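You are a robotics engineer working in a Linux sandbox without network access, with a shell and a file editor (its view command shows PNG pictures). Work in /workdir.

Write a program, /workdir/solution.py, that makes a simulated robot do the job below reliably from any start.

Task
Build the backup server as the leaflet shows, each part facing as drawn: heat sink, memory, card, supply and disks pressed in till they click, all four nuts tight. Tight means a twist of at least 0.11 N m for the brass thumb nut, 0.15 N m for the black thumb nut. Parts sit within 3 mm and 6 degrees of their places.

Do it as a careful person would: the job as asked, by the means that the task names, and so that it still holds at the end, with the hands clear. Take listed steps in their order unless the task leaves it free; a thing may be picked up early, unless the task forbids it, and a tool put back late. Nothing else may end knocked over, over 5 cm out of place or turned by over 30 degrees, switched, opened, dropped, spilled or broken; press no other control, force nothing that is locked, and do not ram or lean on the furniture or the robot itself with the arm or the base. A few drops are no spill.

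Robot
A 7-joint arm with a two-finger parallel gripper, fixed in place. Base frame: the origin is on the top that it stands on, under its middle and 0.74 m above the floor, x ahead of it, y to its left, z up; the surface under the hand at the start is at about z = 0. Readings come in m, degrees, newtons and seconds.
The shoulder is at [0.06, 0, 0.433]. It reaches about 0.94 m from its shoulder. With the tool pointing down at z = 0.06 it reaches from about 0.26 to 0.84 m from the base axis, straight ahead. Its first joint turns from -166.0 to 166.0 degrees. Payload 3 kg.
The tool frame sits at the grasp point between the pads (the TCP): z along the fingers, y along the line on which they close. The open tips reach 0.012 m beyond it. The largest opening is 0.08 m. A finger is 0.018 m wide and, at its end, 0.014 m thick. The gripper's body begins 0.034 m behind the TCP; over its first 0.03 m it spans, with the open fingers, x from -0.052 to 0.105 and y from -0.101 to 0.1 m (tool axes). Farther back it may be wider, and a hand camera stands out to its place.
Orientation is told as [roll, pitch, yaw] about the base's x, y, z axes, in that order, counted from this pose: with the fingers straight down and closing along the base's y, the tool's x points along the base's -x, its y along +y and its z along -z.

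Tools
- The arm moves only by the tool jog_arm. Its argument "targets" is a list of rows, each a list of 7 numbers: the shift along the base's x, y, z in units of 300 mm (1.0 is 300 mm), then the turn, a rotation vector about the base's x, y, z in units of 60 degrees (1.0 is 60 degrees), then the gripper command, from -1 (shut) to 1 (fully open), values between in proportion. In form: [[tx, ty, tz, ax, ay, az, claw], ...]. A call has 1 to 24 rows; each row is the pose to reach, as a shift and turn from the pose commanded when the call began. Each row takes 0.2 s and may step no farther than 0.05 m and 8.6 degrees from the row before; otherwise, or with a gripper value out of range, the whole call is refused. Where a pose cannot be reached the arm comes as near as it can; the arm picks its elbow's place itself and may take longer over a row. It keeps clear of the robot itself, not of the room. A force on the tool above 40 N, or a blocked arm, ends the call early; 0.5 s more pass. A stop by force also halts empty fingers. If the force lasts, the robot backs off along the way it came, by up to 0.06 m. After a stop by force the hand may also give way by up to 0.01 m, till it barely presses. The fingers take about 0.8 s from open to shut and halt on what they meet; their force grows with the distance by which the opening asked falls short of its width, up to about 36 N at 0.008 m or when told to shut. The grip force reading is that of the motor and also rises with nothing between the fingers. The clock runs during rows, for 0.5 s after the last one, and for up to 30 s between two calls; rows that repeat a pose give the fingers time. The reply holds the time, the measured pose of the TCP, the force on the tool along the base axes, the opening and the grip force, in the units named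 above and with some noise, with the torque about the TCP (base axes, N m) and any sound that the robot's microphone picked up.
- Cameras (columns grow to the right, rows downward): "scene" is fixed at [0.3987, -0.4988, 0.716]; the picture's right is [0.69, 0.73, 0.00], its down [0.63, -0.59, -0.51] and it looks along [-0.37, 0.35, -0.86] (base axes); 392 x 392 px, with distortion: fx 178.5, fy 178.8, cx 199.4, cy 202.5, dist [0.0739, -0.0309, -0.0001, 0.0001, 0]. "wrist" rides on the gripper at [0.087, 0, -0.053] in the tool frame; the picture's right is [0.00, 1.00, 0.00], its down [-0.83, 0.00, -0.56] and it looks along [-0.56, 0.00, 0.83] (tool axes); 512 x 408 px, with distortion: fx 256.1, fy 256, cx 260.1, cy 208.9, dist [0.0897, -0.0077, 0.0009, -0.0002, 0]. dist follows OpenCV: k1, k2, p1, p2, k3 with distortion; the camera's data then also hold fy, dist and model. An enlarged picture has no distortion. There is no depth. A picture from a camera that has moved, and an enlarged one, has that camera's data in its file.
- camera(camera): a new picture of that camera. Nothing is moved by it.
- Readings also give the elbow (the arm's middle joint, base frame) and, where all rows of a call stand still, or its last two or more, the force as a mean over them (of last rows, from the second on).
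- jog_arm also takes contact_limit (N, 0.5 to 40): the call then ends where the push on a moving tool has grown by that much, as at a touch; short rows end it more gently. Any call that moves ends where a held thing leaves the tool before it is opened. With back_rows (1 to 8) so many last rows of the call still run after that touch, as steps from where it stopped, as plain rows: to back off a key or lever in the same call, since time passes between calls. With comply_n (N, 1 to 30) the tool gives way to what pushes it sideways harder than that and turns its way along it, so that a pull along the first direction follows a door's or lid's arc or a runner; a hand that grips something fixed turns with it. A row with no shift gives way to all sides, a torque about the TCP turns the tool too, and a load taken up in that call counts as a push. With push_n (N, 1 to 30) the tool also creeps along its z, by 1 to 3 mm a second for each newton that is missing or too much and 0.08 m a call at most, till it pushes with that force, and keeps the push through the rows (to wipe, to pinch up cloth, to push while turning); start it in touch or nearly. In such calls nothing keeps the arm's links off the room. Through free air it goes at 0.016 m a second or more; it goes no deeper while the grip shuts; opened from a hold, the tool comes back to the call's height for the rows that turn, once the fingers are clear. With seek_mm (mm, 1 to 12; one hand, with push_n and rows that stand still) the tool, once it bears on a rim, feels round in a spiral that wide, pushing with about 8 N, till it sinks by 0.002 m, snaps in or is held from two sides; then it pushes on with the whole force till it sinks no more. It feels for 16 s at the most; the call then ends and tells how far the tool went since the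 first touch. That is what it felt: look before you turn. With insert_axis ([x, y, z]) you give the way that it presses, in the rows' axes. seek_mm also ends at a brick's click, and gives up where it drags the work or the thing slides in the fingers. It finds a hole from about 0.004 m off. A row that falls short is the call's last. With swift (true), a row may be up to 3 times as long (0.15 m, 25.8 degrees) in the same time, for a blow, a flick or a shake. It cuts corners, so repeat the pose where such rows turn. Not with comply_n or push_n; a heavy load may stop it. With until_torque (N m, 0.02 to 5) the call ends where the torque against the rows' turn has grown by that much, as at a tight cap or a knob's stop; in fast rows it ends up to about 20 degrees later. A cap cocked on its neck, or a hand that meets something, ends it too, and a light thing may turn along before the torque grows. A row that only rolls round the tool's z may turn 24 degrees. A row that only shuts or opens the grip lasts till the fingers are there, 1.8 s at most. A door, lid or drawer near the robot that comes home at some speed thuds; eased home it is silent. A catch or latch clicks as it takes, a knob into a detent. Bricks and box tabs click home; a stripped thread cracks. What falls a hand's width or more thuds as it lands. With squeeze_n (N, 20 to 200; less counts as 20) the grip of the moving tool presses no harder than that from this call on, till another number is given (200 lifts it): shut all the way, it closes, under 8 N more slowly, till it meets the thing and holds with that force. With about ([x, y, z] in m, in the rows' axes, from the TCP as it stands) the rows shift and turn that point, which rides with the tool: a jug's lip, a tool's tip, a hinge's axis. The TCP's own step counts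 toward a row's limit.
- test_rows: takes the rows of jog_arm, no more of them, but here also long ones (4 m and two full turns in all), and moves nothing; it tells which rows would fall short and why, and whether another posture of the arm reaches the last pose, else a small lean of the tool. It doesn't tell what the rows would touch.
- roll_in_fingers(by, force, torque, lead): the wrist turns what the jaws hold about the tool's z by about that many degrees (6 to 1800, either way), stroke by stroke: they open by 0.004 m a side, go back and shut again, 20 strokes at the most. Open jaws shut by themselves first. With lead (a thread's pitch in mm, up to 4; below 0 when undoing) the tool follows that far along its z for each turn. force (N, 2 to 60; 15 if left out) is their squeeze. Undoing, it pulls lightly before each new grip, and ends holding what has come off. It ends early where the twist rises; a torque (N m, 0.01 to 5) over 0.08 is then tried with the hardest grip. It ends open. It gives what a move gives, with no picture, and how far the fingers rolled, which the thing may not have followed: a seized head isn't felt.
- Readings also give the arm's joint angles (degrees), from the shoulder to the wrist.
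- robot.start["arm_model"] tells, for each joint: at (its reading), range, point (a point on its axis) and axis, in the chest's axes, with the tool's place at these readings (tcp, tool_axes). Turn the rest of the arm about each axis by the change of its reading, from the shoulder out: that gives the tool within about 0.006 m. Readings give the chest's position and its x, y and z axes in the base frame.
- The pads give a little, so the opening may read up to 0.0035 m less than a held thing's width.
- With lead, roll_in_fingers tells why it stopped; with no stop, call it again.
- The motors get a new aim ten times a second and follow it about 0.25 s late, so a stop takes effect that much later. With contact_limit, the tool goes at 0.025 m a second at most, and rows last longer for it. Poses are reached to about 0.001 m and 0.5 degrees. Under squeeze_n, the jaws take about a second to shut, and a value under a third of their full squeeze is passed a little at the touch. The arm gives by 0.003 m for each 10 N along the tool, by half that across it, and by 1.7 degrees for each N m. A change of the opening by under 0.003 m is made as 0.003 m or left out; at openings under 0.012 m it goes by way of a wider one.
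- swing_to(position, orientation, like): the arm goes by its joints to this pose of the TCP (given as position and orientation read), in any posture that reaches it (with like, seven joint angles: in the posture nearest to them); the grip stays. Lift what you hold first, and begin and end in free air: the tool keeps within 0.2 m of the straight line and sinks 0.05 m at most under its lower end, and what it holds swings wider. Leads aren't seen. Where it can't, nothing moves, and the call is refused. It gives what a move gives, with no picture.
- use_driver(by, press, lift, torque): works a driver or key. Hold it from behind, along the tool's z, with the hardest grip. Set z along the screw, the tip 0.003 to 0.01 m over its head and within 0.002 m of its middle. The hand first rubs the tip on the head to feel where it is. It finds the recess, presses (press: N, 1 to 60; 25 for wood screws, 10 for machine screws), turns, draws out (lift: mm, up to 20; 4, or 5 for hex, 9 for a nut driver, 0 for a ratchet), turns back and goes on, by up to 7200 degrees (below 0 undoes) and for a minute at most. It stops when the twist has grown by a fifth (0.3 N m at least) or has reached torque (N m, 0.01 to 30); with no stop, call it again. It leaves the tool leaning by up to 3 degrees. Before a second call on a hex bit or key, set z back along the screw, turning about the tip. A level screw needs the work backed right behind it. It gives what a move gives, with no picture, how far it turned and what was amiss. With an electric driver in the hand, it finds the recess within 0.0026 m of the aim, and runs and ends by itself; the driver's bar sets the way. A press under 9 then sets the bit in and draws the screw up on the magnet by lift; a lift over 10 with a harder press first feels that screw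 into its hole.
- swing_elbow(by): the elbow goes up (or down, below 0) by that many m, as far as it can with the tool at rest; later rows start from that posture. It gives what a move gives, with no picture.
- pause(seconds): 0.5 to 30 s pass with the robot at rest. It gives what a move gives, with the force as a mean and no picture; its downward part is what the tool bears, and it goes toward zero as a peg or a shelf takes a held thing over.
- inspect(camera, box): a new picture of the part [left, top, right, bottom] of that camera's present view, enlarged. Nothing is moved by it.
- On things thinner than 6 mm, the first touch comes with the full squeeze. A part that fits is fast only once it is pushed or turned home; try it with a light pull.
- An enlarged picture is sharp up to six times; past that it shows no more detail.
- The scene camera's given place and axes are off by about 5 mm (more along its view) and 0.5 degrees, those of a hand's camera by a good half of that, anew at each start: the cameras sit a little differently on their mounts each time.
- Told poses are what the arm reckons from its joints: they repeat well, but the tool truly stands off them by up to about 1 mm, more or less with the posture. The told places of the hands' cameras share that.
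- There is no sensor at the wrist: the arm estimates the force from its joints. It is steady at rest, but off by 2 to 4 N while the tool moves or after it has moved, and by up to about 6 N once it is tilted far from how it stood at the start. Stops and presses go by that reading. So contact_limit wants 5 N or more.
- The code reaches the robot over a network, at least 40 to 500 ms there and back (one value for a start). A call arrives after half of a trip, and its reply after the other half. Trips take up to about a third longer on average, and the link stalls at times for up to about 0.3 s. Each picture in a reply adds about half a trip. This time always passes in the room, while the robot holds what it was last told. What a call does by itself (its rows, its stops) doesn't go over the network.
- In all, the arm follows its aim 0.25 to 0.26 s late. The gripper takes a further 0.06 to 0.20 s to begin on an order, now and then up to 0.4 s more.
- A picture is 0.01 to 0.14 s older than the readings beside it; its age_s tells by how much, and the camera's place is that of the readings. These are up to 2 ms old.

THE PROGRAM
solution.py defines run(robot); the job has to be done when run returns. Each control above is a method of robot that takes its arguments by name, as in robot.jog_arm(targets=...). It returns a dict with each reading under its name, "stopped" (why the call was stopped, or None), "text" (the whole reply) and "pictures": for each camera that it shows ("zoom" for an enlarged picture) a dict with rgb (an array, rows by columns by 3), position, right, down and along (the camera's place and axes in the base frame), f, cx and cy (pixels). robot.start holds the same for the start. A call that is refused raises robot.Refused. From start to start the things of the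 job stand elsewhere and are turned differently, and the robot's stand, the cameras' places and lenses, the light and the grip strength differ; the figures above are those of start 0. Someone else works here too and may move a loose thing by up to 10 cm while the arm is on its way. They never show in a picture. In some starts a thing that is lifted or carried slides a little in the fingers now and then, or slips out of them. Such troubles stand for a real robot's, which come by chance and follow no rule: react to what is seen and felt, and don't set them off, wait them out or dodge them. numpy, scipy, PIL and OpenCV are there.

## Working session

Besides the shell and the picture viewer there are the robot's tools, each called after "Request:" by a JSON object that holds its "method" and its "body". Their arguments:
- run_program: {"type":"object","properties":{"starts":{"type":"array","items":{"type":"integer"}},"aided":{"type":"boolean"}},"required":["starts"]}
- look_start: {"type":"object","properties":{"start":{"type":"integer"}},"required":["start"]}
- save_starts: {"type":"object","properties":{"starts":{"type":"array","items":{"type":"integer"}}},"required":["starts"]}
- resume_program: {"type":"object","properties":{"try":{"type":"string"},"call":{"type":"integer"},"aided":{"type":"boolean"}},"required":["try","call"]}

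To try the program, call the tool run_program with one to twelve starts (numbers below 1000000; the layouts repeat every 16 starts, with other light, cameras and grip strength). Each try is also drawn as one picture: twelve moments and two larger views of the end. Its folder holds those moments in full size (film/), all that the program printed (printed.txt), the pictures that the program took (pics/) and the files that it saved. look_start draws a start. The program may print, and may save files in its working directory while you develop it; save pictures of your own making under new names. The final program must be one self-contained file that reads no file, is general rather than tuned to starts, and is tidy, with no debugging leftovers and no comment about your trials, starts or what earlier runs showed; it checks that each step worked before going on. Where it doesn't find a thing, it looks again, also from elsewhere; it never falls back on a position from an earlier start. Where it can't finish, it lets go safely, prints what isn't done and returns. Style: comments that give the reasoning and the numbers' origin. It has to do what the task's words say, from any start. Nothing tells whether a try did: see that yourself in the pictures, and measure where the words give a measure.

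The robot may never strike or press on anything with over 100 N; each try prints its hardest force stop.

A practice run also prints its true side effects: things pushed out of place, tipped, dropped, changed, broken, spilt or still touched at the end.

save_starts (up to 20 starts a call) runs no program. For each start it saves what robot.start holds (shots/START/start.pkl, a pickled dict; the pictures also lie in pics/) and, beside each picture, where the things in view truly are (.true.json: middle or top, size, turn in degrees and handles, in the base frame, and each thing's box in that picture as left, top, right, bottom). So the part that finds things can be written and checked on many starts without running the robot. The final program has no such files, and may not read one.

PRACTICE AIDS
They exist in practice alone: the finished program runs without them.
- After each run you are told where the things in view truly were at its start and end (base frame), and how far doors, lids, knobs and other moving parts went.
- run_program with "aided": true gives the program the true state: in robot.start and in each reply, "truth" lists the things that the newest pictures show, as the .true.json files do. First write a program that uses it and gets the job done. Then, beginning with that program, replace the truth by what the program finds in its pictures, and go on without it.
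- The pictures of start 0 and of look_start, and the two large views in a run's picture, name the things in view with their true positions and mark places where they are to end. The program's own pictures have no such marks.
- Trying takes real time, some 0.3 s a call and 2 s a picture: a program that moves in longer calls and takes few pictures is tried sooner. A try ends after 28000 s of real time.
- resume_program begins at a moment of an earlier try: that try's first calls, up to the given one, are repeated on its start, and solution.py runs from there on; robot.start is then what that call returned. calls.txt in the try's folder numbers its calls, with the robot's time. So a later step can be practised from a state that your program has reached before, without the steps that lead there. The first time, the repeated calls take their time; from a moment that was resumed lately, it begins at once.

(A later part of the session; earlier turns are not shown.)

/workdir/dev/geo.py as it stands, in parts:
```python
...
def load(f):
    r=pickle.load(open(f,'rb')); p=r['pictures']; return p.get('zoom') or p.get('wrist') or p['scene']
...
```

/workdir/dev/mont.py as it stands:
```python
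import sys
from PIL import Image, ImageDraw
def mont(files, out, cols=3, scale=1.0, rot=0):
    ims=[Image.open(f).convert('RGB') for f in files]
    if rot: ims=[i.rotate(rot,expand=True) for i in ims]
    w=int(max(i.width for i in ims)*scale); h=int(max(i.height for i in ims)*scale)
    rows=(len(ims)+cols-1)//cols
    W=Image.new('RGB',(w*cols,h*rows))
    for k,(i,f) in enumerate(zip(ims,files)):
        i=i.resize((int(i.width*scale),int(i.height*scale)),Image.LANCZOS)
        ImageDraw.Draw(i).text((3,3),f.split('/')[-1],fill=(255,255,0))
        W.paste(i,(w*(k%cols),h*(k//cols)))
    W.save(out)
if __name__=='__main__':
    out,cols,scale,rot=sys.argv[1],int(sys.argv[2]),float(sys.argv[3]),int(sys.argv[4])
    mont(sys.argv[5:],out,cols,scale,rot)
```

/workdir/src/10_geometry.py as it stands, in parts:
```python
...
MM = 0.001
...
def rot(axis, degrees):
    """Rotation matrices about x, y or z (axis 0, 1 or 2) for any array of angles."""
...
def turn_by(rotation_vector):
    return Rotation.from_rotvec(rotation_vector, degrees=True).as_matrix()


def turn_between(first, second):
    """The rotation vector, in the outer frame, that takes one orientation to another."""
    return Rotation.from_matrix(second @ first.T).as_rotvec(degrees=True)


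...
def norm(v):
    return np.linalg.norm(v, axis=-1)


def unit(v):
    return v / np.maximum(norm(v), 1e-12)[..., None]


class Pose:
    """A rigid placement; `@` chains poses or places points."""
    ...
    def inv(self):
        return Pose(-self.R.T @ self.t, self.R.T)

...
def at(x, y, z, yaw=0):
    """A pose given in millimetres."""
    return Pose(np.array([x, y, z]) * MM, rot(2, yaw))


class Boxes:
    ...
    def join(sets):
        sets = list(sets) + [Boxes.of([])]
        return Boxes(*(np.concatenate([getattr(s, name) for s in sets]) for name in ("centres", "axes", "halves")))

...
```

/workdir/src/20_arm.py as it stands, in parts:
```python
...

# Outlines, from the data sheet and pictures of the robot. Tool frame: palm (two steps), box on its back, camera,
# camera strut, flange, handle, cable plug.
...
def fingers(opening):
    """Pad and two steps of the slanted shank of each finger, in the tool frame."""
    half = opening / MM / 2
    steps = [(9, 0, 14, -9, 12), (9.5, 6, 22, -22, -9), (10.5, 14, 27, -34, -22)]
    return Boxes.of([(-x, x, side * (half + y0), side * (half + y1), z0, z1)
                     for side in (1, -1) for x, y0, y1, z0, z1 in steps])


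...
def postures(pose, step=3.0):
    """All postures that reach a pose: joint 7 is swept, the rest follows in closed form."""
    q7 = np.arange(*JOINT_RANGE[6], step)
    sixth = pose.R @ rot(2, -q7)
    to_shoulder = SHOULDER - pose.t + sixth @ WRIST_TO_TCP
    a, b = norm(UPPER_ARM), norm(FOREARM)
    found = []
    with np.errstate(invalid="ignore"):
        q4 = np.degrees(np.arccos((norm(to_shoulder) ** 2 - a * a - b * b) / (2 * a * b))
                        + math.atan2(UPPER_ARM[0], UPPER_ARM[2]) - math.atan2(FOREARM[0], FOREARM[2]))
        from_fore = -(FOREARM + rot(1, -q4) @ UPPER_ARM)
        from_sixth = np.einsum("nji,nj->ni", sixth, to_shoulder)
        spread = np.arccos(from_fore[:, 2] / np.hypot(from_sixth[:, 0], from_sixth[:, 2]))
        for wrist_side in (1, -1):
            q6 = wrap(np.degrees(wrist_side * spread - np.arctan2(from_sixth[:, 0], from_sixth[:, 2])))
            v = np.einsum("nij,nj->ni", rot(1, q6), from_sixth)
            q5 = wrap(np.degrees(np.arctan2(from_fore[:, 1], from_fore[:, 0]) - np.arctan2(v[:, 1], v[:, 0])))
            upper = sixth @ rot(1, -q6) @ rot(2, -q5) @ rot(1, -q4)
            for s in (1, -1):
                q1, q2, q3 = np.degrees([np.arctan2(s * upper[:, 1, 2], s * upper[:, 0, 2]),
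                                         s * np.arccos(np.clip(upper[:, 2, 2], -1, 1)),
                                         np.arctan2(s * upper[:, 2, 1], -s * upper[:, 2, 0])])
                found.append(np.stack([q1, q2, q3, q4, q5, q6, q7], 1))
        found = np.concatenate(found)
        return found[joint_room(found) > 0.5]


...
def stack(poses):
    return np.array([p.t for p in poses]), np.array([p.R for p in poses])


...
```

View /tmp/m.png

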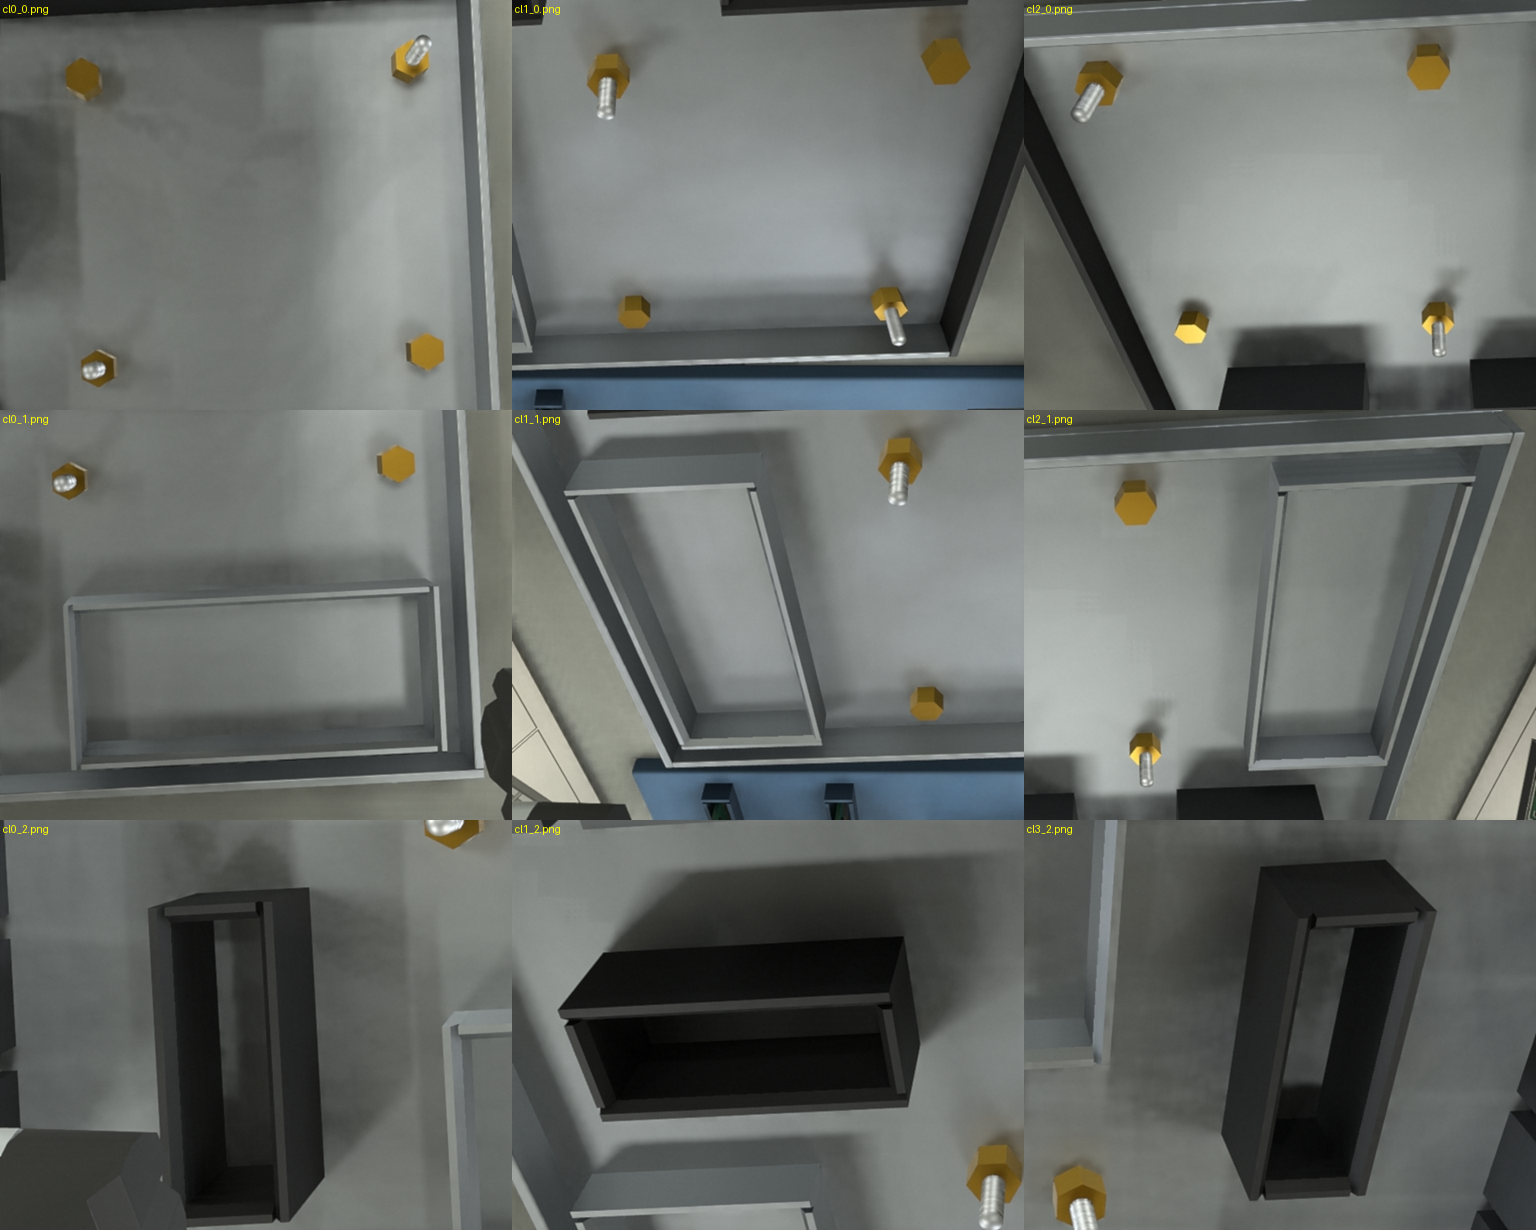

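View /tmp/m2.png

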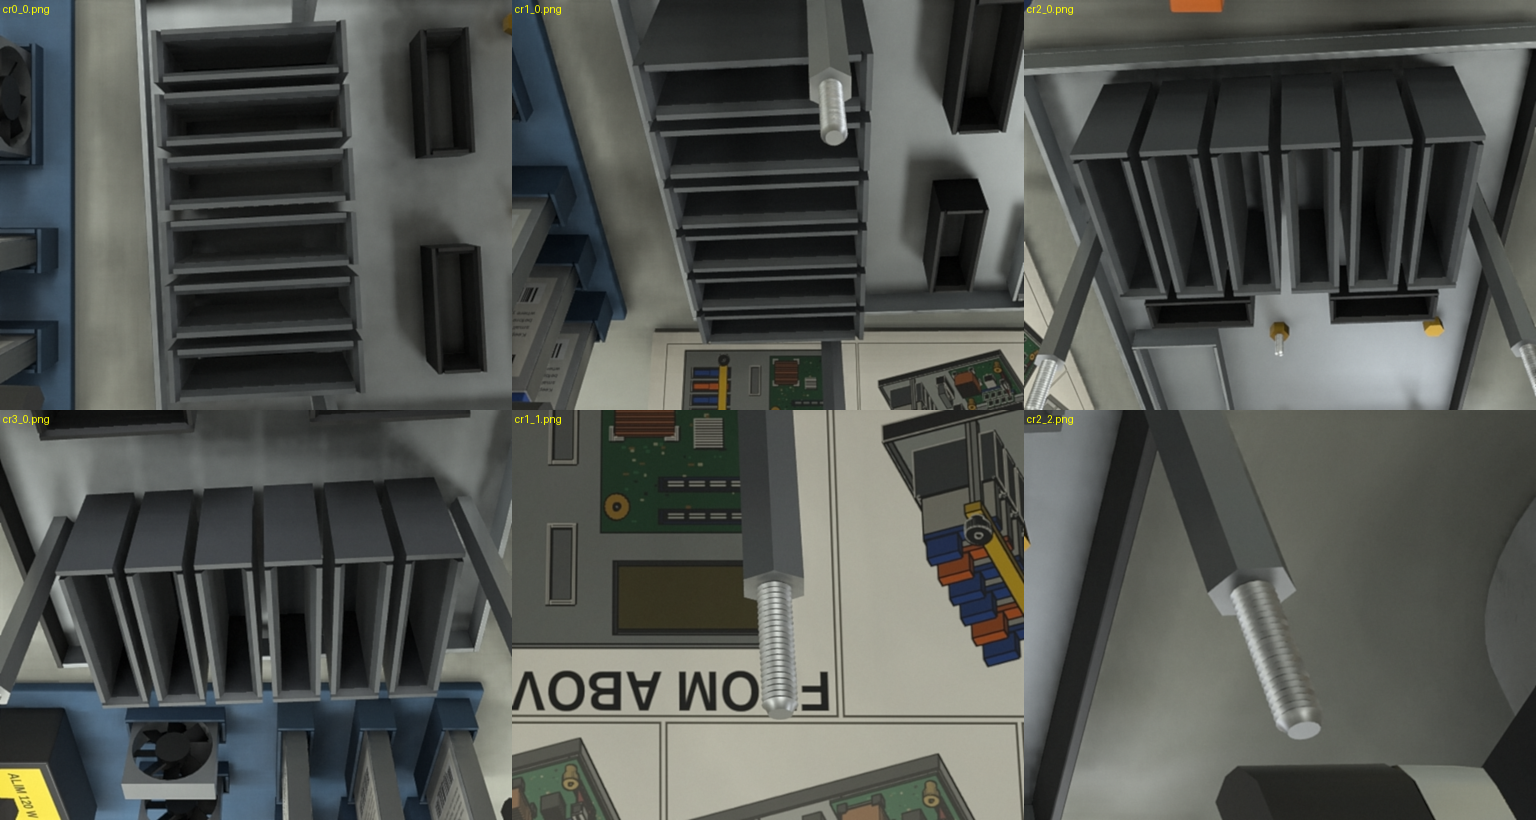

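```bash
cd /workdir; ls runs/005_start1/*.png | tr '\n' ' '; R=runs/005_start1; python3 dev/mont.py /tmp/m.png 3 1 180 $R/pan01.png $R/pan02.png $R/pan10.png $R/pan11.png $R/pan12.png $R/pan14.png
```

```text
runs/005_start1/film.png runs/005_start1/pan01.png runs/005_start1/pan02.png runs/005_start1/pan03.png runs/005_start1/pan04.png runs/005_start1/pan05.png runs/005_start1/pan06.png runs/005_start1/pan07.png runs/005_start1/pan08.png runs/005_start1/pan09.png runs/005_start1/pan10.png runs/005_start1/pan11.png runs/005_start1/pan12.png runs/005_start1/pan13.png runs/005_start1/pan14.png runs/005_start1/whole.png 
```

View /tmp/m.png

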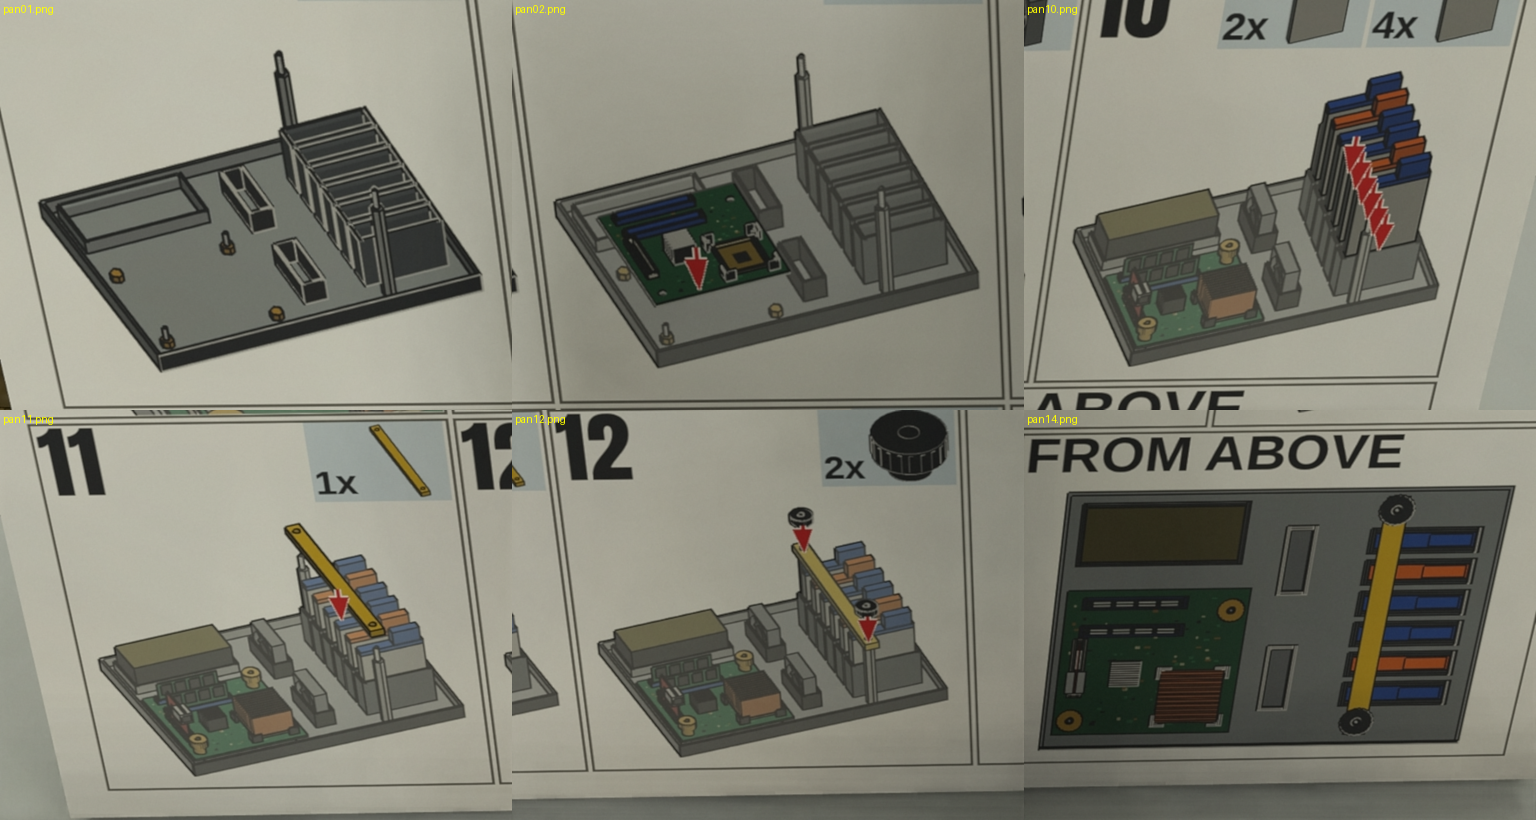

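```bash
cd /workdir; python3 - <<'E'
from PIL import Image
a=Image.open('runs/005_start1/pan09.png').rotate(180); b=Image.open('runs/005_start1/whole.png').rotate(180)
c=Image.open('runs/013_start1/ps2_1.png').rotate(180); d=Image.open('runs/013_start1/ps3_1.png').rotate(180)
import numpy as np
g=lambda i: Image.fromarray((255*(np.array(i.convert('RGB'))/255.)**0.55).astype('uint8'))
W=Image.new('RGB',(1536,820))
W.paste(a,(0,0)); W.paste(Image.open('runs/005_start1/pan04.png').rotate(180),(0,410))
W.paste(g(c).crop((100,120,450,410)).resize((512,410),Image.LANCZOS),(512,0)); W.paste(g(d).crop((40,170,390,410)).resize((512,410),Image.LANCZOS),(1024,0))
W.paste(g(Image.open('runs/013_start1/hs3_1.png')),(512,410));W.paste(g(Image.open('runs/013_start1/hs4_1.png')),(1024,410))
W.save('/tmp/m.png')
E
```

```text
(no output)
```

View /tmp/m.png

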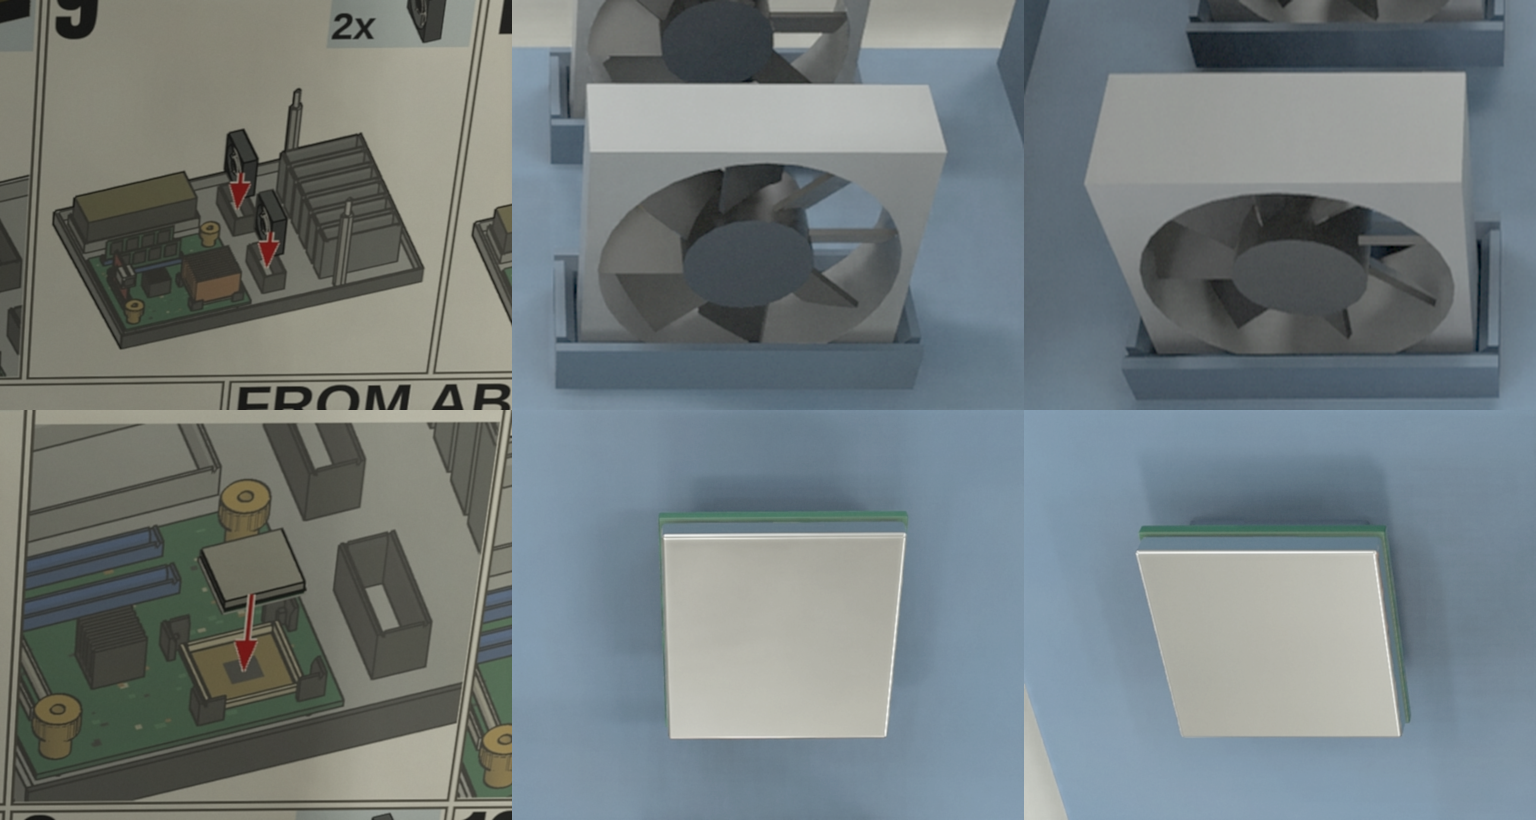

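```bash
cd /workdir
python3 - <<'E'
import json,glob,numpy as np,cv2
import collections
img=np.full((700,1400,3),255,np.uint8)
def P(x,y): return (int(700-y*1000),int(560-x*900*1.0))
cols={}
for s in range(16):
    th={}
    for f in glob.glob(f'shots/{s}/pics/*.true.json'):
        for t in json.load(open(f))['things']: th[(t['name'],tuple(t['centre']))]=t
    cnt=collections.Counter(k[0] for k in th)
    az=[np.degrees(np.arctan2(t['centre'][1],t['centre'][0])) for t in th.values()]; r=[np.hypot(*t['centre'][:2]) for t in th.values()]
    ch=[t for t in th.values() if t['name']=='server chassis'][0]
    import pickle; st=pickle.load(open(f'shots/{s}/start.pkl','rb'))
    print(s,len(th),'az %.0f %.0f r %.2f %.2f'%(min(az),max(az),min(r),max(r)),'chassis',ch['centre'][:2],ch['yaw'],'hand',np.round(st['position'],2),np.round(st['orientation']), set(cnt)-{'server chassis','mainboard','cooling fan','clamp bar','brass thumb nut','memory module','power supply','hard disk','black thumb nut','heat sink','processor'})
E
```

```text
0 16 az -58 60 r 0.32 0.58 chassis [0.313, -0.047] -90.0 hand [ 0.19 -0.46  0.32] [0. 0. 0.] {'network card'}
1 16 az -60 72 r 0.32 0.58 chassis [0.32, -0.035] -87.0 hand [ 0.47 -0.12  0.3 ] [0. 0. 0.] set()
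2 16 az -53 67 r 0.27 0.57 chassis [0.319, 0.002] -93.0 hand [ 0.42 -0.24  0.31] [0. 0. 0.] {'network card'}
3 16 az -58 62 r 0.27 0.57 chassis [0.298, -0.046] -90.0 hand [0.48 0.09 0.29] [ 0.  0. -0.] {'network card'}
4 16 az -61 80 r 0.28 0.50 chassis [0.276, 0.01] -90.0 hand [ 0.2 -0.4  0.3] [0. 0. 0.] {'network card'}
5 16 az -58 72 r 0.27 0.61 chassis [0.32, -0.042] -94.0 hand [ 0.23 -0.37  0.29] [0. 0. 0.] {'network card'}
6 16 az -47 68 r 0.27 0.57 chassis [0.314, 0.056] -93.0 hand [0.43 0.23 0.36] [0. 0. 0.] {'network card'}
7 16 az -80 78 r 0.28 0.50 chassis [0.276, 0.013] -91.0 hand [ 0.5  -0.04  0.34] [0. 0. 0.] {'network card'}
8 16 az -85 25 r 0.21 0.65 chassis [0.349, -0.105] -135.0 hand [ 0.42 -0.25  0.36] [-0.  0. -0.] {'network card'}
9 16 az -65 81 r 0.27 0.54 chassis [0.263, -0.053] -89.0 hand [ 0.3  -0.39  0.25] [0. 0. 0.] {'network card'}
10 16 az -53 74 r 0.31 0.53 chassis [0.32, 0.015] -85.0 hand [0.47 0.01 0.3 ] [0. 0. 0.] {'network card'}
11 16 az -58 55 r 0.28 0.59 chassis [0.337, -0.055] -91.0 hand [0.48 0.09 0.33] [0. 0. 0.] {'network card'}
12 16 az -49 66 r 0.27 0.57 chassis [0.323, 0.054] -92.0 hand [ 0.36 -0.33  0.34] [0. 0. 0.] {'network card'}
13 16 az -61 83 r 0.27 0.50 chassis [0.271, -0.001] -87.0 hand [ 0.16 -0.4   0.29] [0. 0. 0.] {'network card'}
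14 16 az -61 87 r 0.27 0.51 chassis [0.273, 0.022] -89.0 hand [ 0.35 -0.37  0.27] [0. 0. 0.] {'network card'}
15 16 az -49 76 r 0.27 0.57 chassis [0.314, 0.064] -92.0 hand [0.47 0.1  0.3 ] [0. 0. 0.] {'network card'}
```

```bash
cd /workdir; python3 dev/mont.py /tmp/m.png 6 0.5 0 $(for s in $(seq 0 15); do ls shots/$s/pics/*wrist.png; done)
```

```text
(no output)
```

View /tmp/m.png

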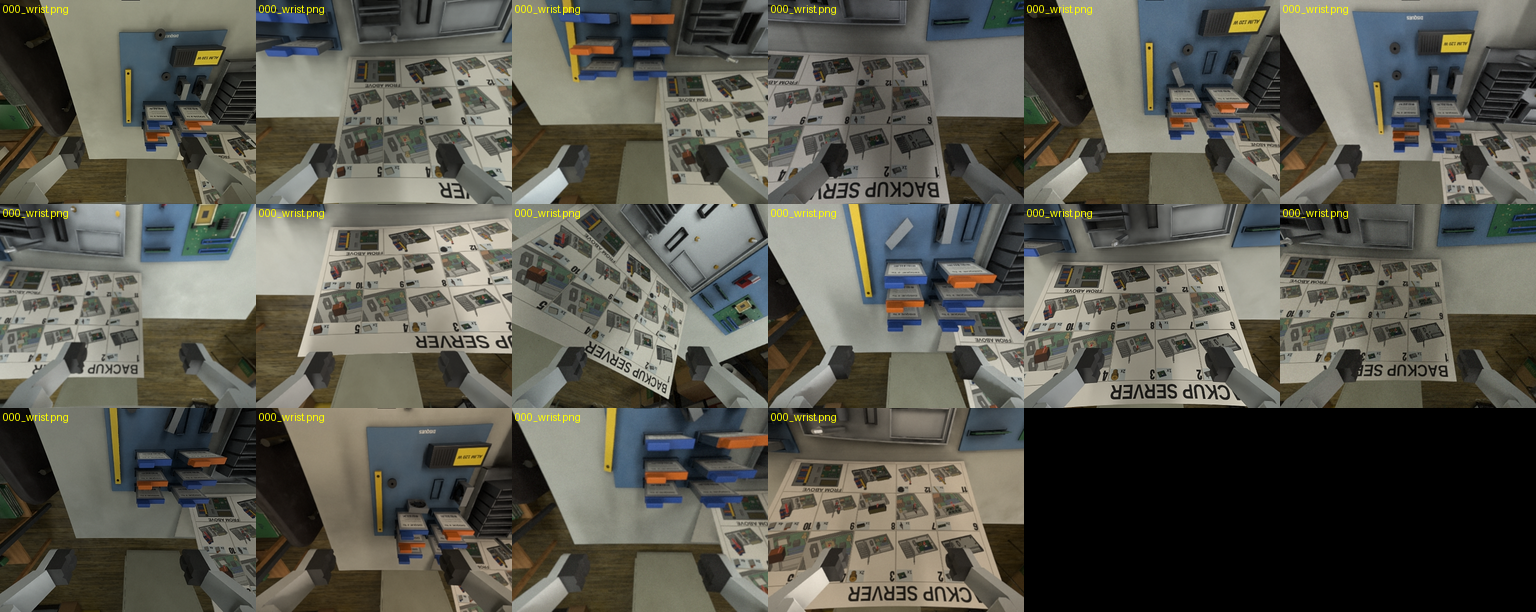

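```bash
cd /workdir; cat > src/30_vision.py <<'E'
# ---------------------------------------------------------------------------------------------------------------------
# Seeing: shapes, pictures, and fitting the one to the other
# ---------------------------------------------------------------------------------------------------------------------

def block(x, y, z, colour=None, is_round=False):
    """A solid in millimetres. Each of x, y, z is a (low, high) pair, or a size about zero."""
    spans = np.array([s if isinstance(s, tuple) else (-s / 2, s / 2) for s in (x, y, z)], float) * MM
    return spans.mean(1), abs(spans[:, 1] - spans[:, 0]) / 2, is_round, colour


def about(middle, size):
    return middle - size / 2, middle + size / 2


def rod(x, y, diameter, z, colour=None):
    return block(about(x, diameter), about(y, diameter), z, colour, True)


def loop(corners):
    """The closed chain of line segments through these points."""
    corners = np.asarray(corners, float)
    return np.stack([corners, np.roll(corners, -1, 0)], 1)


def ring(centre, diameter, axis=2, sides=40, phase=0):
    """A circle or regular polygon drawn on a face, in millimetres."""
    spoke = np.eye(3)[(axis + 1) % 3] * diameter / 2
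    return loop((np.array(centre) + rot(axis, phase + np.arange(sides) * 360 / sides) @ spoke) * MM)


def frame(x, y, z):
    """A rectangle drawn on a level face, in millimetres."""
    centre, half = block(x, y, (z, z))[:2]
    return loop(centre + half * [[1, 1, 0], [-1, 1, 0], [-1, -1, 0], [1, -1, 0]])


class Shape:
    """Blocks and upright rods, with lines drawn on them."""

    CORNERS = np.array(list(itertools.product((-1, 1), repeat=3)))
    EDGES = np.array([(a, b) for a, b in itertools.combinations(CORNERS, 2) if abs(a - b).sum() == 2])

    def __init__(self, solids, lines=()):
        self.centres, self.halves, self.is_round = (np.array([s[i] for s in solids]) for i in range(3))
        self.colours = [s[3] for s in solids]
        lines = list(lines)
        for centre, half, is_round, colour in solids:
            if colour and is_round:
                lines += [ring((centre + end * half * Z) / MM, 2 * half[0] / MM) for end in (-1, 1)]
            elif colour:  # a solid without a colour only hides what is behind it
                lines.append(centre + half * self.EDGES)
        self.lines = np.concatenate(lines + [np.zeros((0, 2, 3))])
        self.low, self.high = (self.centres - self.halves).min(0), (self.centres + self.halves).max(0)
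        self.middle, self.radius = (self.low + self.high) / 2, norm(self.high - self.low) / 2
        self.corners = self.middle + (self.high - self.low) / 2 * self.CORNERS

    def outline(self, eye):
        """All line segments, with the flanks of the rods as seen from this point."""
        seen = self.is_round & np.array([bool(c) for c in self.colours])
        centres, halves = self.centres[seen], self.halves[seen]
        away = (eye - centres) * [1, 1, 0]
        spread = np.degrees(np.arccos(np.minimum(halves[:, 0] / np.maximum(norm(away), 1e-6), 1)))
        flanks = [centres + np.einsum("nij,nj->ni", rot(2, side * spread), unit(away)) * halves[:, :1]
                  for side in (1, -1)]
        return np.concatenate([self.lines] + [np.stack([f - halves * Z, f + halves * Z], 1) for f in flanks])

    def hides(self, eye, points, grown=-0.00015):
        """Which points lie behind a solid, seen from the eye (both in this shape's frame)."""
        halves = np.maximum(self.halves + grown, 0)
        start, way = eye - self.centres, (points - eye)[:, None] + 1e-12
        first, second = (-halves - start) / way, (halves - start) / way
        enter, leave = np.minimum(first, second), np.maximum(first, second)
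        a, b = (way[..., :2] ** 2).sum(2), (way[..., :2] * start[:, :2]).sum(2)
        chord = np.sqrt(np.maximum(b * b - a * ((start[:, :2] ** 2).sum(1) - halves[:, 0] ** 2), 0))
        enter = np.maximum(enter.max(2), np.where(self.is_round, (-b - chord) / a, 0))
        leave = np.minimum(leave.min(2), np.where(self.is_round, (-b + chord) / a, 1))
        return (enter < np.minimum(leave, 1)).any(1)


def spaced(lines, spacing):
    """Evenly spaced places along line segments: the segment's index and the share of its length."""
    lengths = norm(lines[:, 1] - lines[:, 0]) + 1e-9
    ends = np.cumsum(lengths)
    places = np.arange(spacing / 2, ends[-1], spacing)
    index = np.searchsorted(ends, places)
    return index, 1 - (ends[index] - places) / lengths[index]


def along(lines, index, share):
    way = lines[index, 1] - lines[index, 0]
    return lines[index, 0] + share[:, None] * way, unit(way)


class View:
    """A picture without distortion. `screens` lists (shape, pose) pairs that may stand in front of things."""

    def __init__(self, picture, mount, screens=()):
        axes = Rotation.from_matrix(np.array([picture[name] for name in ("right", "down", "along")]).T).as_matrix()
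        self.told = Pose(picture["position"], axes)
        self.camera = self.told @ mount
        self.f, self.centre = picture["f"], np.array([picture["cx"], picture["cy"]])
        self.rgb = picture["rgb"]
        self.size = np.array(self.rgb.shape[1::-1])
        self.screens = list(screens)
        # The power lifts the edges between the many dark faces. The tensor sums squared slopes over the colours.
        tone = cv2.GaussianBlur(((self.rgb.astype(np.float32) + 8) / 263) ** 0.6, (0, 0), 0.7)
        du, dv = (cv2.Scharr(tone, -1, *order) / 32 for order in ((1, 0), (0, 1)))
        self.tensor = np.stack([(du * du).sum(2), (du * dv).sum(2), (dv * dv).sum(2)], 2)
        grain = np.sqrt(np.percentile(self.tensor[..., 0] + self.tensor[..., 2], 30))
        self.faint = 0.004 + 2 * grain  # an edge of this slope counts half

    def project(self, points):
        local = (points - self.camera.t) @ self.camera.R
        return local[..., :2] / np.maximum(local[..., 2:], 0.01) * self.f + self.centre

    def shows(self, pixels, margin=3):
        return ((pixels >= margin) & (pixels <= self.size - 1 - margin)).all(-1)

    def slope(self, tensor, normals):
        """The picture's slope across an edge with this normal, less what runs the other way."""
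        u, v = normals[..., 0], normals[..., 1]
        across = tensor[..., 0] * u * u + 2 * tensor[..., 1] * u * v + tensor[..., 2] * v * v
        return np.sqrt(np.maximum(across - 4 * (tensor[..., 0] + tensor[..., 2] - across), 0))

    def strength(self, slope):
        return slope ** 2 / (slope ** 2 + self.faint ** 2)

    def in_sight(self, shape, pose, points):
        """Which points of a placed shape this picture shows."""
        seen = self.shows(self.project(pose @ points))
        seen[seen] = ~shape.hides(pose.inv @ self.camera.t, points[seen])
        for screen, place in self.screens:
            if screen is not shape or norm(place.t - pose.t) > 0.006:
                seen[seen] = ~screen.hides(place.inv @ self.camera.t, (place.inv @ pose) @ points[seen])
        return seen

    def edge_samples(self, shape, pose, count):
        """About so many places on the shape's edges that are in sight, as `spaced` gives them, and the lines."""
        lines = shape.outline(pose.inv @ self.camera.t)
        pixel = norm(pose @ shape.middle - self.camera.t) / self.f
        index, share = spaced(lines, max(3 * pixel, norm(lines[:, 1] - lines[:, 0]).sum() / (8 * count)))
        points, tangents = along(lines, index, share)
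        # An edge that points at the camera is too short in the picture to tell anything.
        seen = abs((unit(points - pose.inv @ self.camera.t) * tangents).sum(1)) < 0.96
        seen[seen] = self.in_sight(shape, pose, points[seen])
        chosen = np.flatnonzero(seen)
        chosen = chosen[np.linspace(0, len(chosen) - 1, min(count, len(chosen))).astype(int)]
        return lines, index[chosen], share[chosen]

    def normals(self, points, tangents):
        way = unit(self.project(points + tangents * 1e-4) - self.project(points))
        return np.stack([-way[..., 1], way[..., 0]], -1)

    def nearest_edges(self, pixels, normals, reach):
        """For each half pixel within reach along each normal: the offset and strength of the nearest edge."""
        offsets = np.arange(-2 * reach, 2 * reach + 1) / 2
        probes = (pixels[:, None] + normals[:, None] * offsets[:, None]).astype(np.float32)
        slope = self.slope(cv2.remap(self.tensor, probes, None, cv2.INTER_CUBIC), normals[:, None])
        before, after = np.roll(slope, 1, 1), np.roll(slope, -1, 1)
        peak = (slope > before) & (slope >= after) & (slope > 0.4 * self.faint)
        peak[:, [0, -1]] = False
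        exact = offsets + 0.25 * (after - before) / np.maximum(2 * slope - before - after, 1e-9)
        column = np.arange(len(offsets))
        left = np.maximum.accumulate(np.where(peak, column, -999), 1)
        right = np.minimum.accumulate(np.where(peak, column, 999)[:, ::-1], 1)[:, ::-1]
        nearest = np.clip(np.where(column - left <= right - column, left, right), 0, column[-1])
        return (np.take_along_axis(np.where(peak, exact, 999), nearest, 1),
                np.take_along_axis(self.strength(slope) * peak, nearest, 1))


def nudged(pose, pivot, change):
    """A pose shifted (m) and turned (degrees) about a point, all in its own frame."""
    turn = turn_by(change[3:])
    return pose @ Pose(change[:3] + pivot - turn @ pivot, turn)


def fit(shape, guess, views, spread, pivot=None, count=400):
    """The pose near a guess at which a shape's edges lie on the pictures' edges, and the share of them that do.

    `spread` tells how far the guess may be off (one sigma): mm along and degrees about the shape's own axes.
    """
    spread = np.array(spread, float) * [MM, MM, MM, 1, 1, 1]
    pivot = shape.middle if pivot is None else pivot
    random = np.random.default_rng(0)
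    change, share = np.zeros(6), 0.0  # in units of the spread
    for scatter, tries, widths in ((1, 600, (4, 3, 2, 1.5, 1)), (0.2, 60, (2, 1.5, 1, 0.8)), (0, 1, (1, 0.8, 0.8))):
        pose = nudged(guess, pivot, change * spread)
        steps = [nudged(guess, pivot, (change + 0.01 * e) * spread) for e in np.eye(6)]
        samples = []
        for view in views:
            points, tangents = along(*view.edge_samples(shape, pose, count // len(views)))
            if len(points):
                pixels, normals = view.project(pose @ points), view.normals(pose @ points, tangents @ pose.R.T)
                rates = np.stack([((view.project(p @ points) - pixels) * normals).sum(1) / 0.01 for p in steps], 1)
                samples.append((view, pixels, normals, rates))
        if sum(len(s[1]) for s in samples) < 12:
            return guess, 0.0
        rates = np.concatenate([s[3] for s in samples])
        reach = int(np.clip(3 * scatter * np.percentile(norm(rates), 80), 0, 70)) + 4
        offset, strength = map(np.concatenate, zip(*(v.nearest_edges(p, n, reach) for v, p, n, _ in samples)))
        row = np.arange(len(rates))
        products = (rates[:, :, None] * rates[:, None]).reshape(-1, 36)

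        def match(moves, width):
            expected = moves @ rates.T
            column = np.clip(np.rint(2 * (expected + reach)).astype(int), 0, 4 * reach)
            found = offset[row, column]
            return found, strength[row, column] * np.exp(-0.5 * ((found - expected) / width) ** 2)

        # Thin walls give many parallel edges to lock on wrongly, so many starts compete and the worse half drops out.
        moves = random.normal(0, 1, (tries, 6)) * scatter * np.linspace(0, 1.5, tries)[:, None] ** 0.5
        trust = 150 / max(len(rates), 60)  # neighbouring samples err together: all count as some 40 at half a pixel
        for width in widths:
            for _ in range(2):
                found, weight = match(moves, width)
                weight = weight * trust / width ** 2
                moves = np.linalg.solve((weight @ products).reshape(-1, 6, 6) + np.eye(6),
                                        ((weight * found) @ rates - change)[..., None])[..., 0]
            shares = match(moves, min(width, 1.5))[1].mean(1)
            order = np.argsort(0.004 * norm(change + moves) ** 2 - shares)[:len(moves) // 2 + 1]
            moves, share = moves[order], shares[order[0]]
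        change = change + moves[0]
    return nudged(guess, pivot, change * spread), share


E
cat > dev/lib.py <<'E'
import glob, pickle, sys, time
for _f in sorted(glob.glob('/workdir/src/[1-4]*.py')): exec(compile(open(_f).read(), _f, 'exec'))
np.set_printoptions(suppress=True, linewidth=200, precision=3)
def hand_screen(width):
    b=fingers(width); return Shape([(c,h+0.0015,False,None) for c,h in zip(b.centres,b.halves)])
def loadview(f, mount=Pose()):
    r=pickle.load(open(f,'rb')); p=r['pictures']; p=p.get('zoom') or p.get('wrist')
    v=View(p,mount); v.name=f.split('/')[-1][:-4]
    if 'tool' in r: v.tool=Pose(*r['tool']); v.screens=[(hand_screen(r['width_']),v.tool)]
    return v
def overlay(v, items, scale=1, gamma=0.7, n=1500):
    im=(255*(v.rgb[:,:,::-1]/255.)**gamma).astype(np.uint8)
    im=cv2.resize(im,None,fx=scale,fy=scale,interpolation=cv2.INTER_CUBIC)
    for shape,pose in items:
        pts,tg=along(*v.edge_samples(shape,pose,n))
        if not len(pts): continue
        px=v.project(pose@pts); o,s=v.nearest_edges(px,v.normals(pose@pts,tg@pose.R.T),4)
        good=(abs(o[:,8])<1.0)&(s[:,8]>0.3)
        for q,g in zip((px+0.5)*scale-0.5,good):
            cv2.circle(im,(int(round(q[0]*16)),int(round(q[1]*16))),10,(0,255,0) if g else (255,0,255),-1,cv2.LINE_AA,4)
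    cv2.putText(im,getattr(v,'name',''),(3,12),0,0.45,(0,255,255))
    return im
def tile(ims, cols, out='/tmp/m.png'):
    h=max(i.shape[0] for i in ims); w=max(i.shape[1] for i in ims); rows=-(-len(ims)//cols)
    W=np.zeros((rows*h,cols*w,3),np.uint8)
    for k,i in enumerate(ims): W[k//cols*h:k//cols*h+i.shape[0],k%cols*w:k%cols*w+i.shape[1]]=i
    cv2.imwrite(out,W)
E
python3 - <<'E'
import pickle
r=pickle.load(open('/workdir/runs/013_start1/bd0_0.pkl','rb'))
p=r['pictures']['zoom']; print({k:v for k,v in p.items() if k!='rgb'}); print(r['text']); print(r.keys())
E
```

```text
{'position': array([0.366 , 0.3347, 0.2303]), 'right': array([ 3.5e-03,  1.0e+00, -6.0e-04]), 'down': array([ 1.    , -0.0035, -0.0016]), 'along': array([-1.6e-03, -6.0e-04, -1.0e+00]), 'f': 601.8, 'cx': 256.0, 'cy': 207.0, 'age_s': 0.035}
2.35 times; it has an f, cx and cy of its own
dict_keys(['stopped', 'text', '2.35 times; it has an f, cx and cy of its own', 'pictures', 'tool', 'width_'])
```

```bash
cd /workdir; cat > dev/bundle.py <<'E'
"""Parametric multi-view fit (development only)."""
from lib import *
R13='/workdir/runs/013_start1/'
def small(v): return Pose(np.asarray(v[:3])*MM, turn_by(v[3:]))
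class Bundle:
    def __init__(s, build, params, poses, files, mount, free_mount=False, pose_sig=(3,3,0.001,.001,.001,2), fixed=(), view_sig=(.5,.5,.5,.05,.05,.05), pix=0.0):
        s.build=build; s.names=list(params); s.views=[loadview(f) for f in files]; s.poses=poses
        s.keys=sorted({v.name.split('_')[0] for v in s.views})
        s.x=np.r_[[params[n] for n in s.names], mount, pix, np.zeros(6*len(poses)+6*len(s.keys))].astype(float)
        s.sig=np.r_[[1e-4 if n in fixed else 2. for n in s.names], np.array([3,3,3,.4,.4,.4,1])*(1 if free_mount else 1e-4), np.tile(pose_sig,len(poses)), np.tile(view_sig,len(s.keys))]
        s.x0=s.x.copy(); s.n=len(s.names)
        for v in s.views: v.c0=v.centre.copy()
    def unpack(s,x):
        n=s.n; shape=s.build(**dict(zip(s.names,x[:n]))); m=small(x[n:n+6]); k=n+7
        poses=[p@small(x[k+6*i:k+6*i+6]) for i,p in enumerate(s.poses)]; k+=6*len(poses)
        for v in s.views:
            i=s.keys.index(v.name.split('_')[0]); v.camera=v.told@m@small(x[k+6*i:k+6*i+6]); v.centre=v.c0+x[n+6]
        return shape,poses
    def linear(s,reach,count=900):
        shape,poses=s.unpack(s.x); S=[]
        for v in s.views:
            for j,p in enumerate(poses):
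                old=v.screens; v.screens=old+[(shape,q) for q in poses if q is not p]
                lines,idx,sh=v.edge_samples(shape,p,count); v.screens=old
                if len(idx)<3: continue
                pts,tg=along(lines,idx,sh); px=v.project(p@pts); nr=v.normals(p@pts,tg@p.R.T)
                S.append((v,j,idx,sh,px,nr,v.nearest_edges(px,nr,reach)))
        J=[]
        for i in range(len(s.x)):
            if s.sig[i]<0.002: J.append(np.zeros(sum(len(a[2]) for a in S))); continue
            x=s.x.copy(); x[i]+=0.01; shape,poses=s.unpack(x)
            J.append(np.concatenate([((v.project(poses[j]@along(shape.outline(poses[j].inv@v.camera.t),idx,sh)[0])-px)*nr).sum(1)/0.01 for v,j,idx,sh,px,nr,_ in S]))
        s.unpack(s.x)
        return np.array(J).T,np.concatenate([a[6][0] for a in S]),np.concatenate([a[6][1] for a in S])
    def step(s,widths=(2,1.5,1,1),scan=0,reach=8,scan_names=None):
        J,off,st=s.linear(reach); row=np.arange(len(J)); d=np.zeros(len(s.x))
        def match(e,w,r=row):
            c=np.clip(np.rint(2*(e+reach)).astype(int),0,4*reach); f=off[r,c]; return f,st[r,c]*np.exp(-.5*((f-e)/w)**2)
        if scan:
            for rep in range(2):
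                for i in range(s.n):
                    r=np.flatnonzero(abs(J[:,i])>0.05)
                    if s.sig[i]<0.002 or not len(r) or (scan_names and s.names[i] not in scan_names): continue
                    ts=np.arange(-scan,scan,0.05); e=J[r]@d
                    sc=match(e+ts[:,None]*J[r,i],1.2,r)[1].mean(1)-0.01*(ts+d[i])**2/scan
                    d[i]+=ts[sc.argmax()]
        for w in widths:
            for _ in range(3):
                f,wt=match(J@d,w); wt=wt/w**2*0.2; H=(J.T*wt)@J+np.diag(s.sig**-2.)
                d=np.linalg.solve(H,(J.T*wt)@f-(s.x+0-s.x0)/s.sig**2)
        s.x+=d; s.cov=np.sqrt(np.diag(np.linalg.inv(H))); wt=match(J@d,1)[1]
        s.support=[wt[abs(J[:,i])>0.05].mean() if (abs(J[:,i])>0.05).any() else 0 for i in range(s.n)]
        return wt.mean()
    def lock(s,spread=(2,2,2,.3,.3,.5),j=0):
        """each viewpoint locked on by itself first"""
        shape,poses=s.unpack(s.x); k=s.n+7+6*len(poses)
        for i,key in enumerate(s.keys):
            vs=[v for v in s.views if v.name.split('_')[0]==key]; p,sh=fit(shape,poses[j],vs,spread)
            v=vs[0]; e=(v.told@small(s.x[s.n:s.n+6])).inv@poses[j]@p.inv@v.camera
            s.x[k+6*i:k+6*i+6]=np.r_[e.t/MM,turn_between(np.eye(3),e.R)]; print(key,'%.2f'%sh,end='; ')
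        print()
    def report(s):
        print(', '.join('%s=%.2f'%(n,x)+('(%.2f)'%q if q<0.45 else '') for n,x,q in zip(s.names,s.x,s.support)))
        print('mount',s.x[s.n:s.n+7]); shape,poses=s.unpack(s.x)
        for p in poses: print('pose',p.t/MM,'yaw %.2f tilt %.2f'%(p.yaw,p.tilt))
        print('view errors',np.round(s.x[-6*len(s.keys):].reshape(-1,6)[:,:3],2).tolist())
    def show(s,names,cols=3,scale=1):
        shape,poses=s.unpack(s.x); tile([overlay(v,[(shape,p) for p in poses],scale) for n in names for v in s.views if v.name==n],cols)
E
cat > dev/b_board.py <<'E'
from bundle import *
def build(L,W,t,h1x,h1y,h2x,h2y,hd,sx,sy,so,sz,si,dk,dz,bo,bl,bt,bz,cx,cy,cw,cd,cz,kx,ky,kw,kl,kz,mx,m1,m2,ml,mw,mz,kw2,kl2,ml2,mw2):
    so_=[block(L,W,(0,t),'g'),block(about(cx,cw),about(cy,cd),(t,cz),'k'),block(about(kx,kw),about(ky,kl),(t,kz),'w')]
    so_+=[block(about(mx,ml),about(m,mw),(t,mz),'b') for m in (m1,m2)]
    for a in (1,-1):
        so_+=[block((sx+a*si/2,sx+a*so/2),about(sy,so),(t,sz),'w'),block(about(sx,so),(sy+a*si/2,sy+a*so/2),(t,sz),'w')]
        for b in (1,-1):
            so_+=[block((sx+a*(bo/2-bt),sx+a*bo/2),(sy+b*(bo/2-bl),sy+b*bo/2),(t,bz),'k'),block((sx+a*(bo/2-bl),sx+a*bo/2),(sy+b*(bo/2-bt),sy+b*bo/2),(t,bz),'k')]
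    lines=[ring((h1x,h1y,t),hd),ring((h2x,h2y,t),hd),frame(about(sx,dk),about(sy,dk),dz),frame(about(kx,kw2),about(ky,kl2),kz)]+[frame(about(mx,ml2),about(m,mw2),mz) for m in (m1,m2)]
    return Shape(so_,lines)
P=dict(L=130,W=125,t=2,h1x=-53,h1y=-50.3,h2x=53,h2y=44,hd=7,sx=32,sy=-30,so=40.6,sz=6.5,si=37,dk=13.6,dz=3,bo=52.5,bl=11.5,bt=2,bz=14,cx=-16.5,cy=-8.6,cw=22,cd=22,cz=23,kx=-51,ky=-4,kw=11.5,kl=50.5,kz=12,mx=-16,m1=28,m2=50.6,ml=74.5,mw=10.9,mz=11,kw2=8,kl2=47,ml2=71,mw2=7.5)
if __name__=='__main__':
    B=Bundle(build,P,[at(365,335,8,-90)],sorted(glob.glob(R13+'bd*.pkl')),np.zeros(6),True)
    B.lock((3,3,3,.3,.3,.5))
    print(B.step((3,2,1.5),scan=3,reach=24)); B.report()
    for i in range(2): print(B.step(scan=2,reach=16))
    print(B.step()); B.report(); B.show(['bd0_0','bd1_1','bd2_2','bd3_3','bd4_2','bd0_3'])
E
cd dev; time python3 b_board.py
```

```text
bd0 0.49; bd1 0.43; bd2 0.43; bd3 0.43; bd4 0.41; 
0.7087939791992245
L=129.51, W=124.46, t=3.01, h1x=-52.75, h1y=-49.62, h2x=52.83, h2y=43.80, hd=6.67, sx=31.84, sy=-29.75, so=41.02, sz=6.78, si=36.70, dk=13.51, dz=4.07, bo=52.77, bl=10.93, bt=-0.04, bz=15.64, cx=-16.75, cy=-8.90, cw=21.74, cd=21.84, cz=23.84, kx=-52.54, ky=-3.92, kw=8.08, kl=50.71, kz=11.86, mx=-15.74, m1=27.76, m2=50.54, ml=74.51, mw=10.39, mz=10.86, kw2=8.03, kl2=50.47, ml2=71.34, mw2=10.48
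mount [ 0.226  0.292  0.985  0.204 -0.241 -0.056 -0.152]
pose [365.307 335.643   8.   ] yaw -89.93 tilt 0.00
view errors [[-0.16, -0.21, -0.08], [0.11, -0.21, -0.02], [-0.14, 0.03, 0.16], [0.31, 0.19, 0.09], [-0.12, 0.2, -0.12]]
0.7756446504071463
0.7803983389836812
0.7778330723349597
L=129.37, W=124.31, t=2.87, h1x=-52.76, h1y=-49.52, h2x=52.67, h2y=43.86, hd=6.76, sx=31.84, sy=-29.86, so=41.19, sz=5.91, si=36.95, dk=13.57, dz=3.19, bo=52.99, bl=10.99, bt=-0.00, bz=14.81, cx=-16.93, cy=-8.93, cw=21.86, cd=21.94, cz=22.84, kx=-52.74, ky=-3.94, kw=8.02, kl=50.83, kz=11.06, mx=-15.91, m1=27.89, m2=50.79, ml=74.80, mw=10.49, mz=9.88, kw2=7.89, kl2=50.67, ml2=71.53, mw2=10.53
mount [ 0.56  -0.772  0.936  0.055 -0.338  0.005 -0.161]
pose [365.137 335.383   8.   ] yaw -90.04 tilt 0.00
view errors [[-0.21, 0.15, 0.19], [0.03, -0.19, -0.07], [0.07, 0.06, 0.05], [0.11, -0.05, -0.13], [0.02, 0.02, -0.01]]
real	0m5.219s
user	0m5.955s
sys	0m0.433s
```

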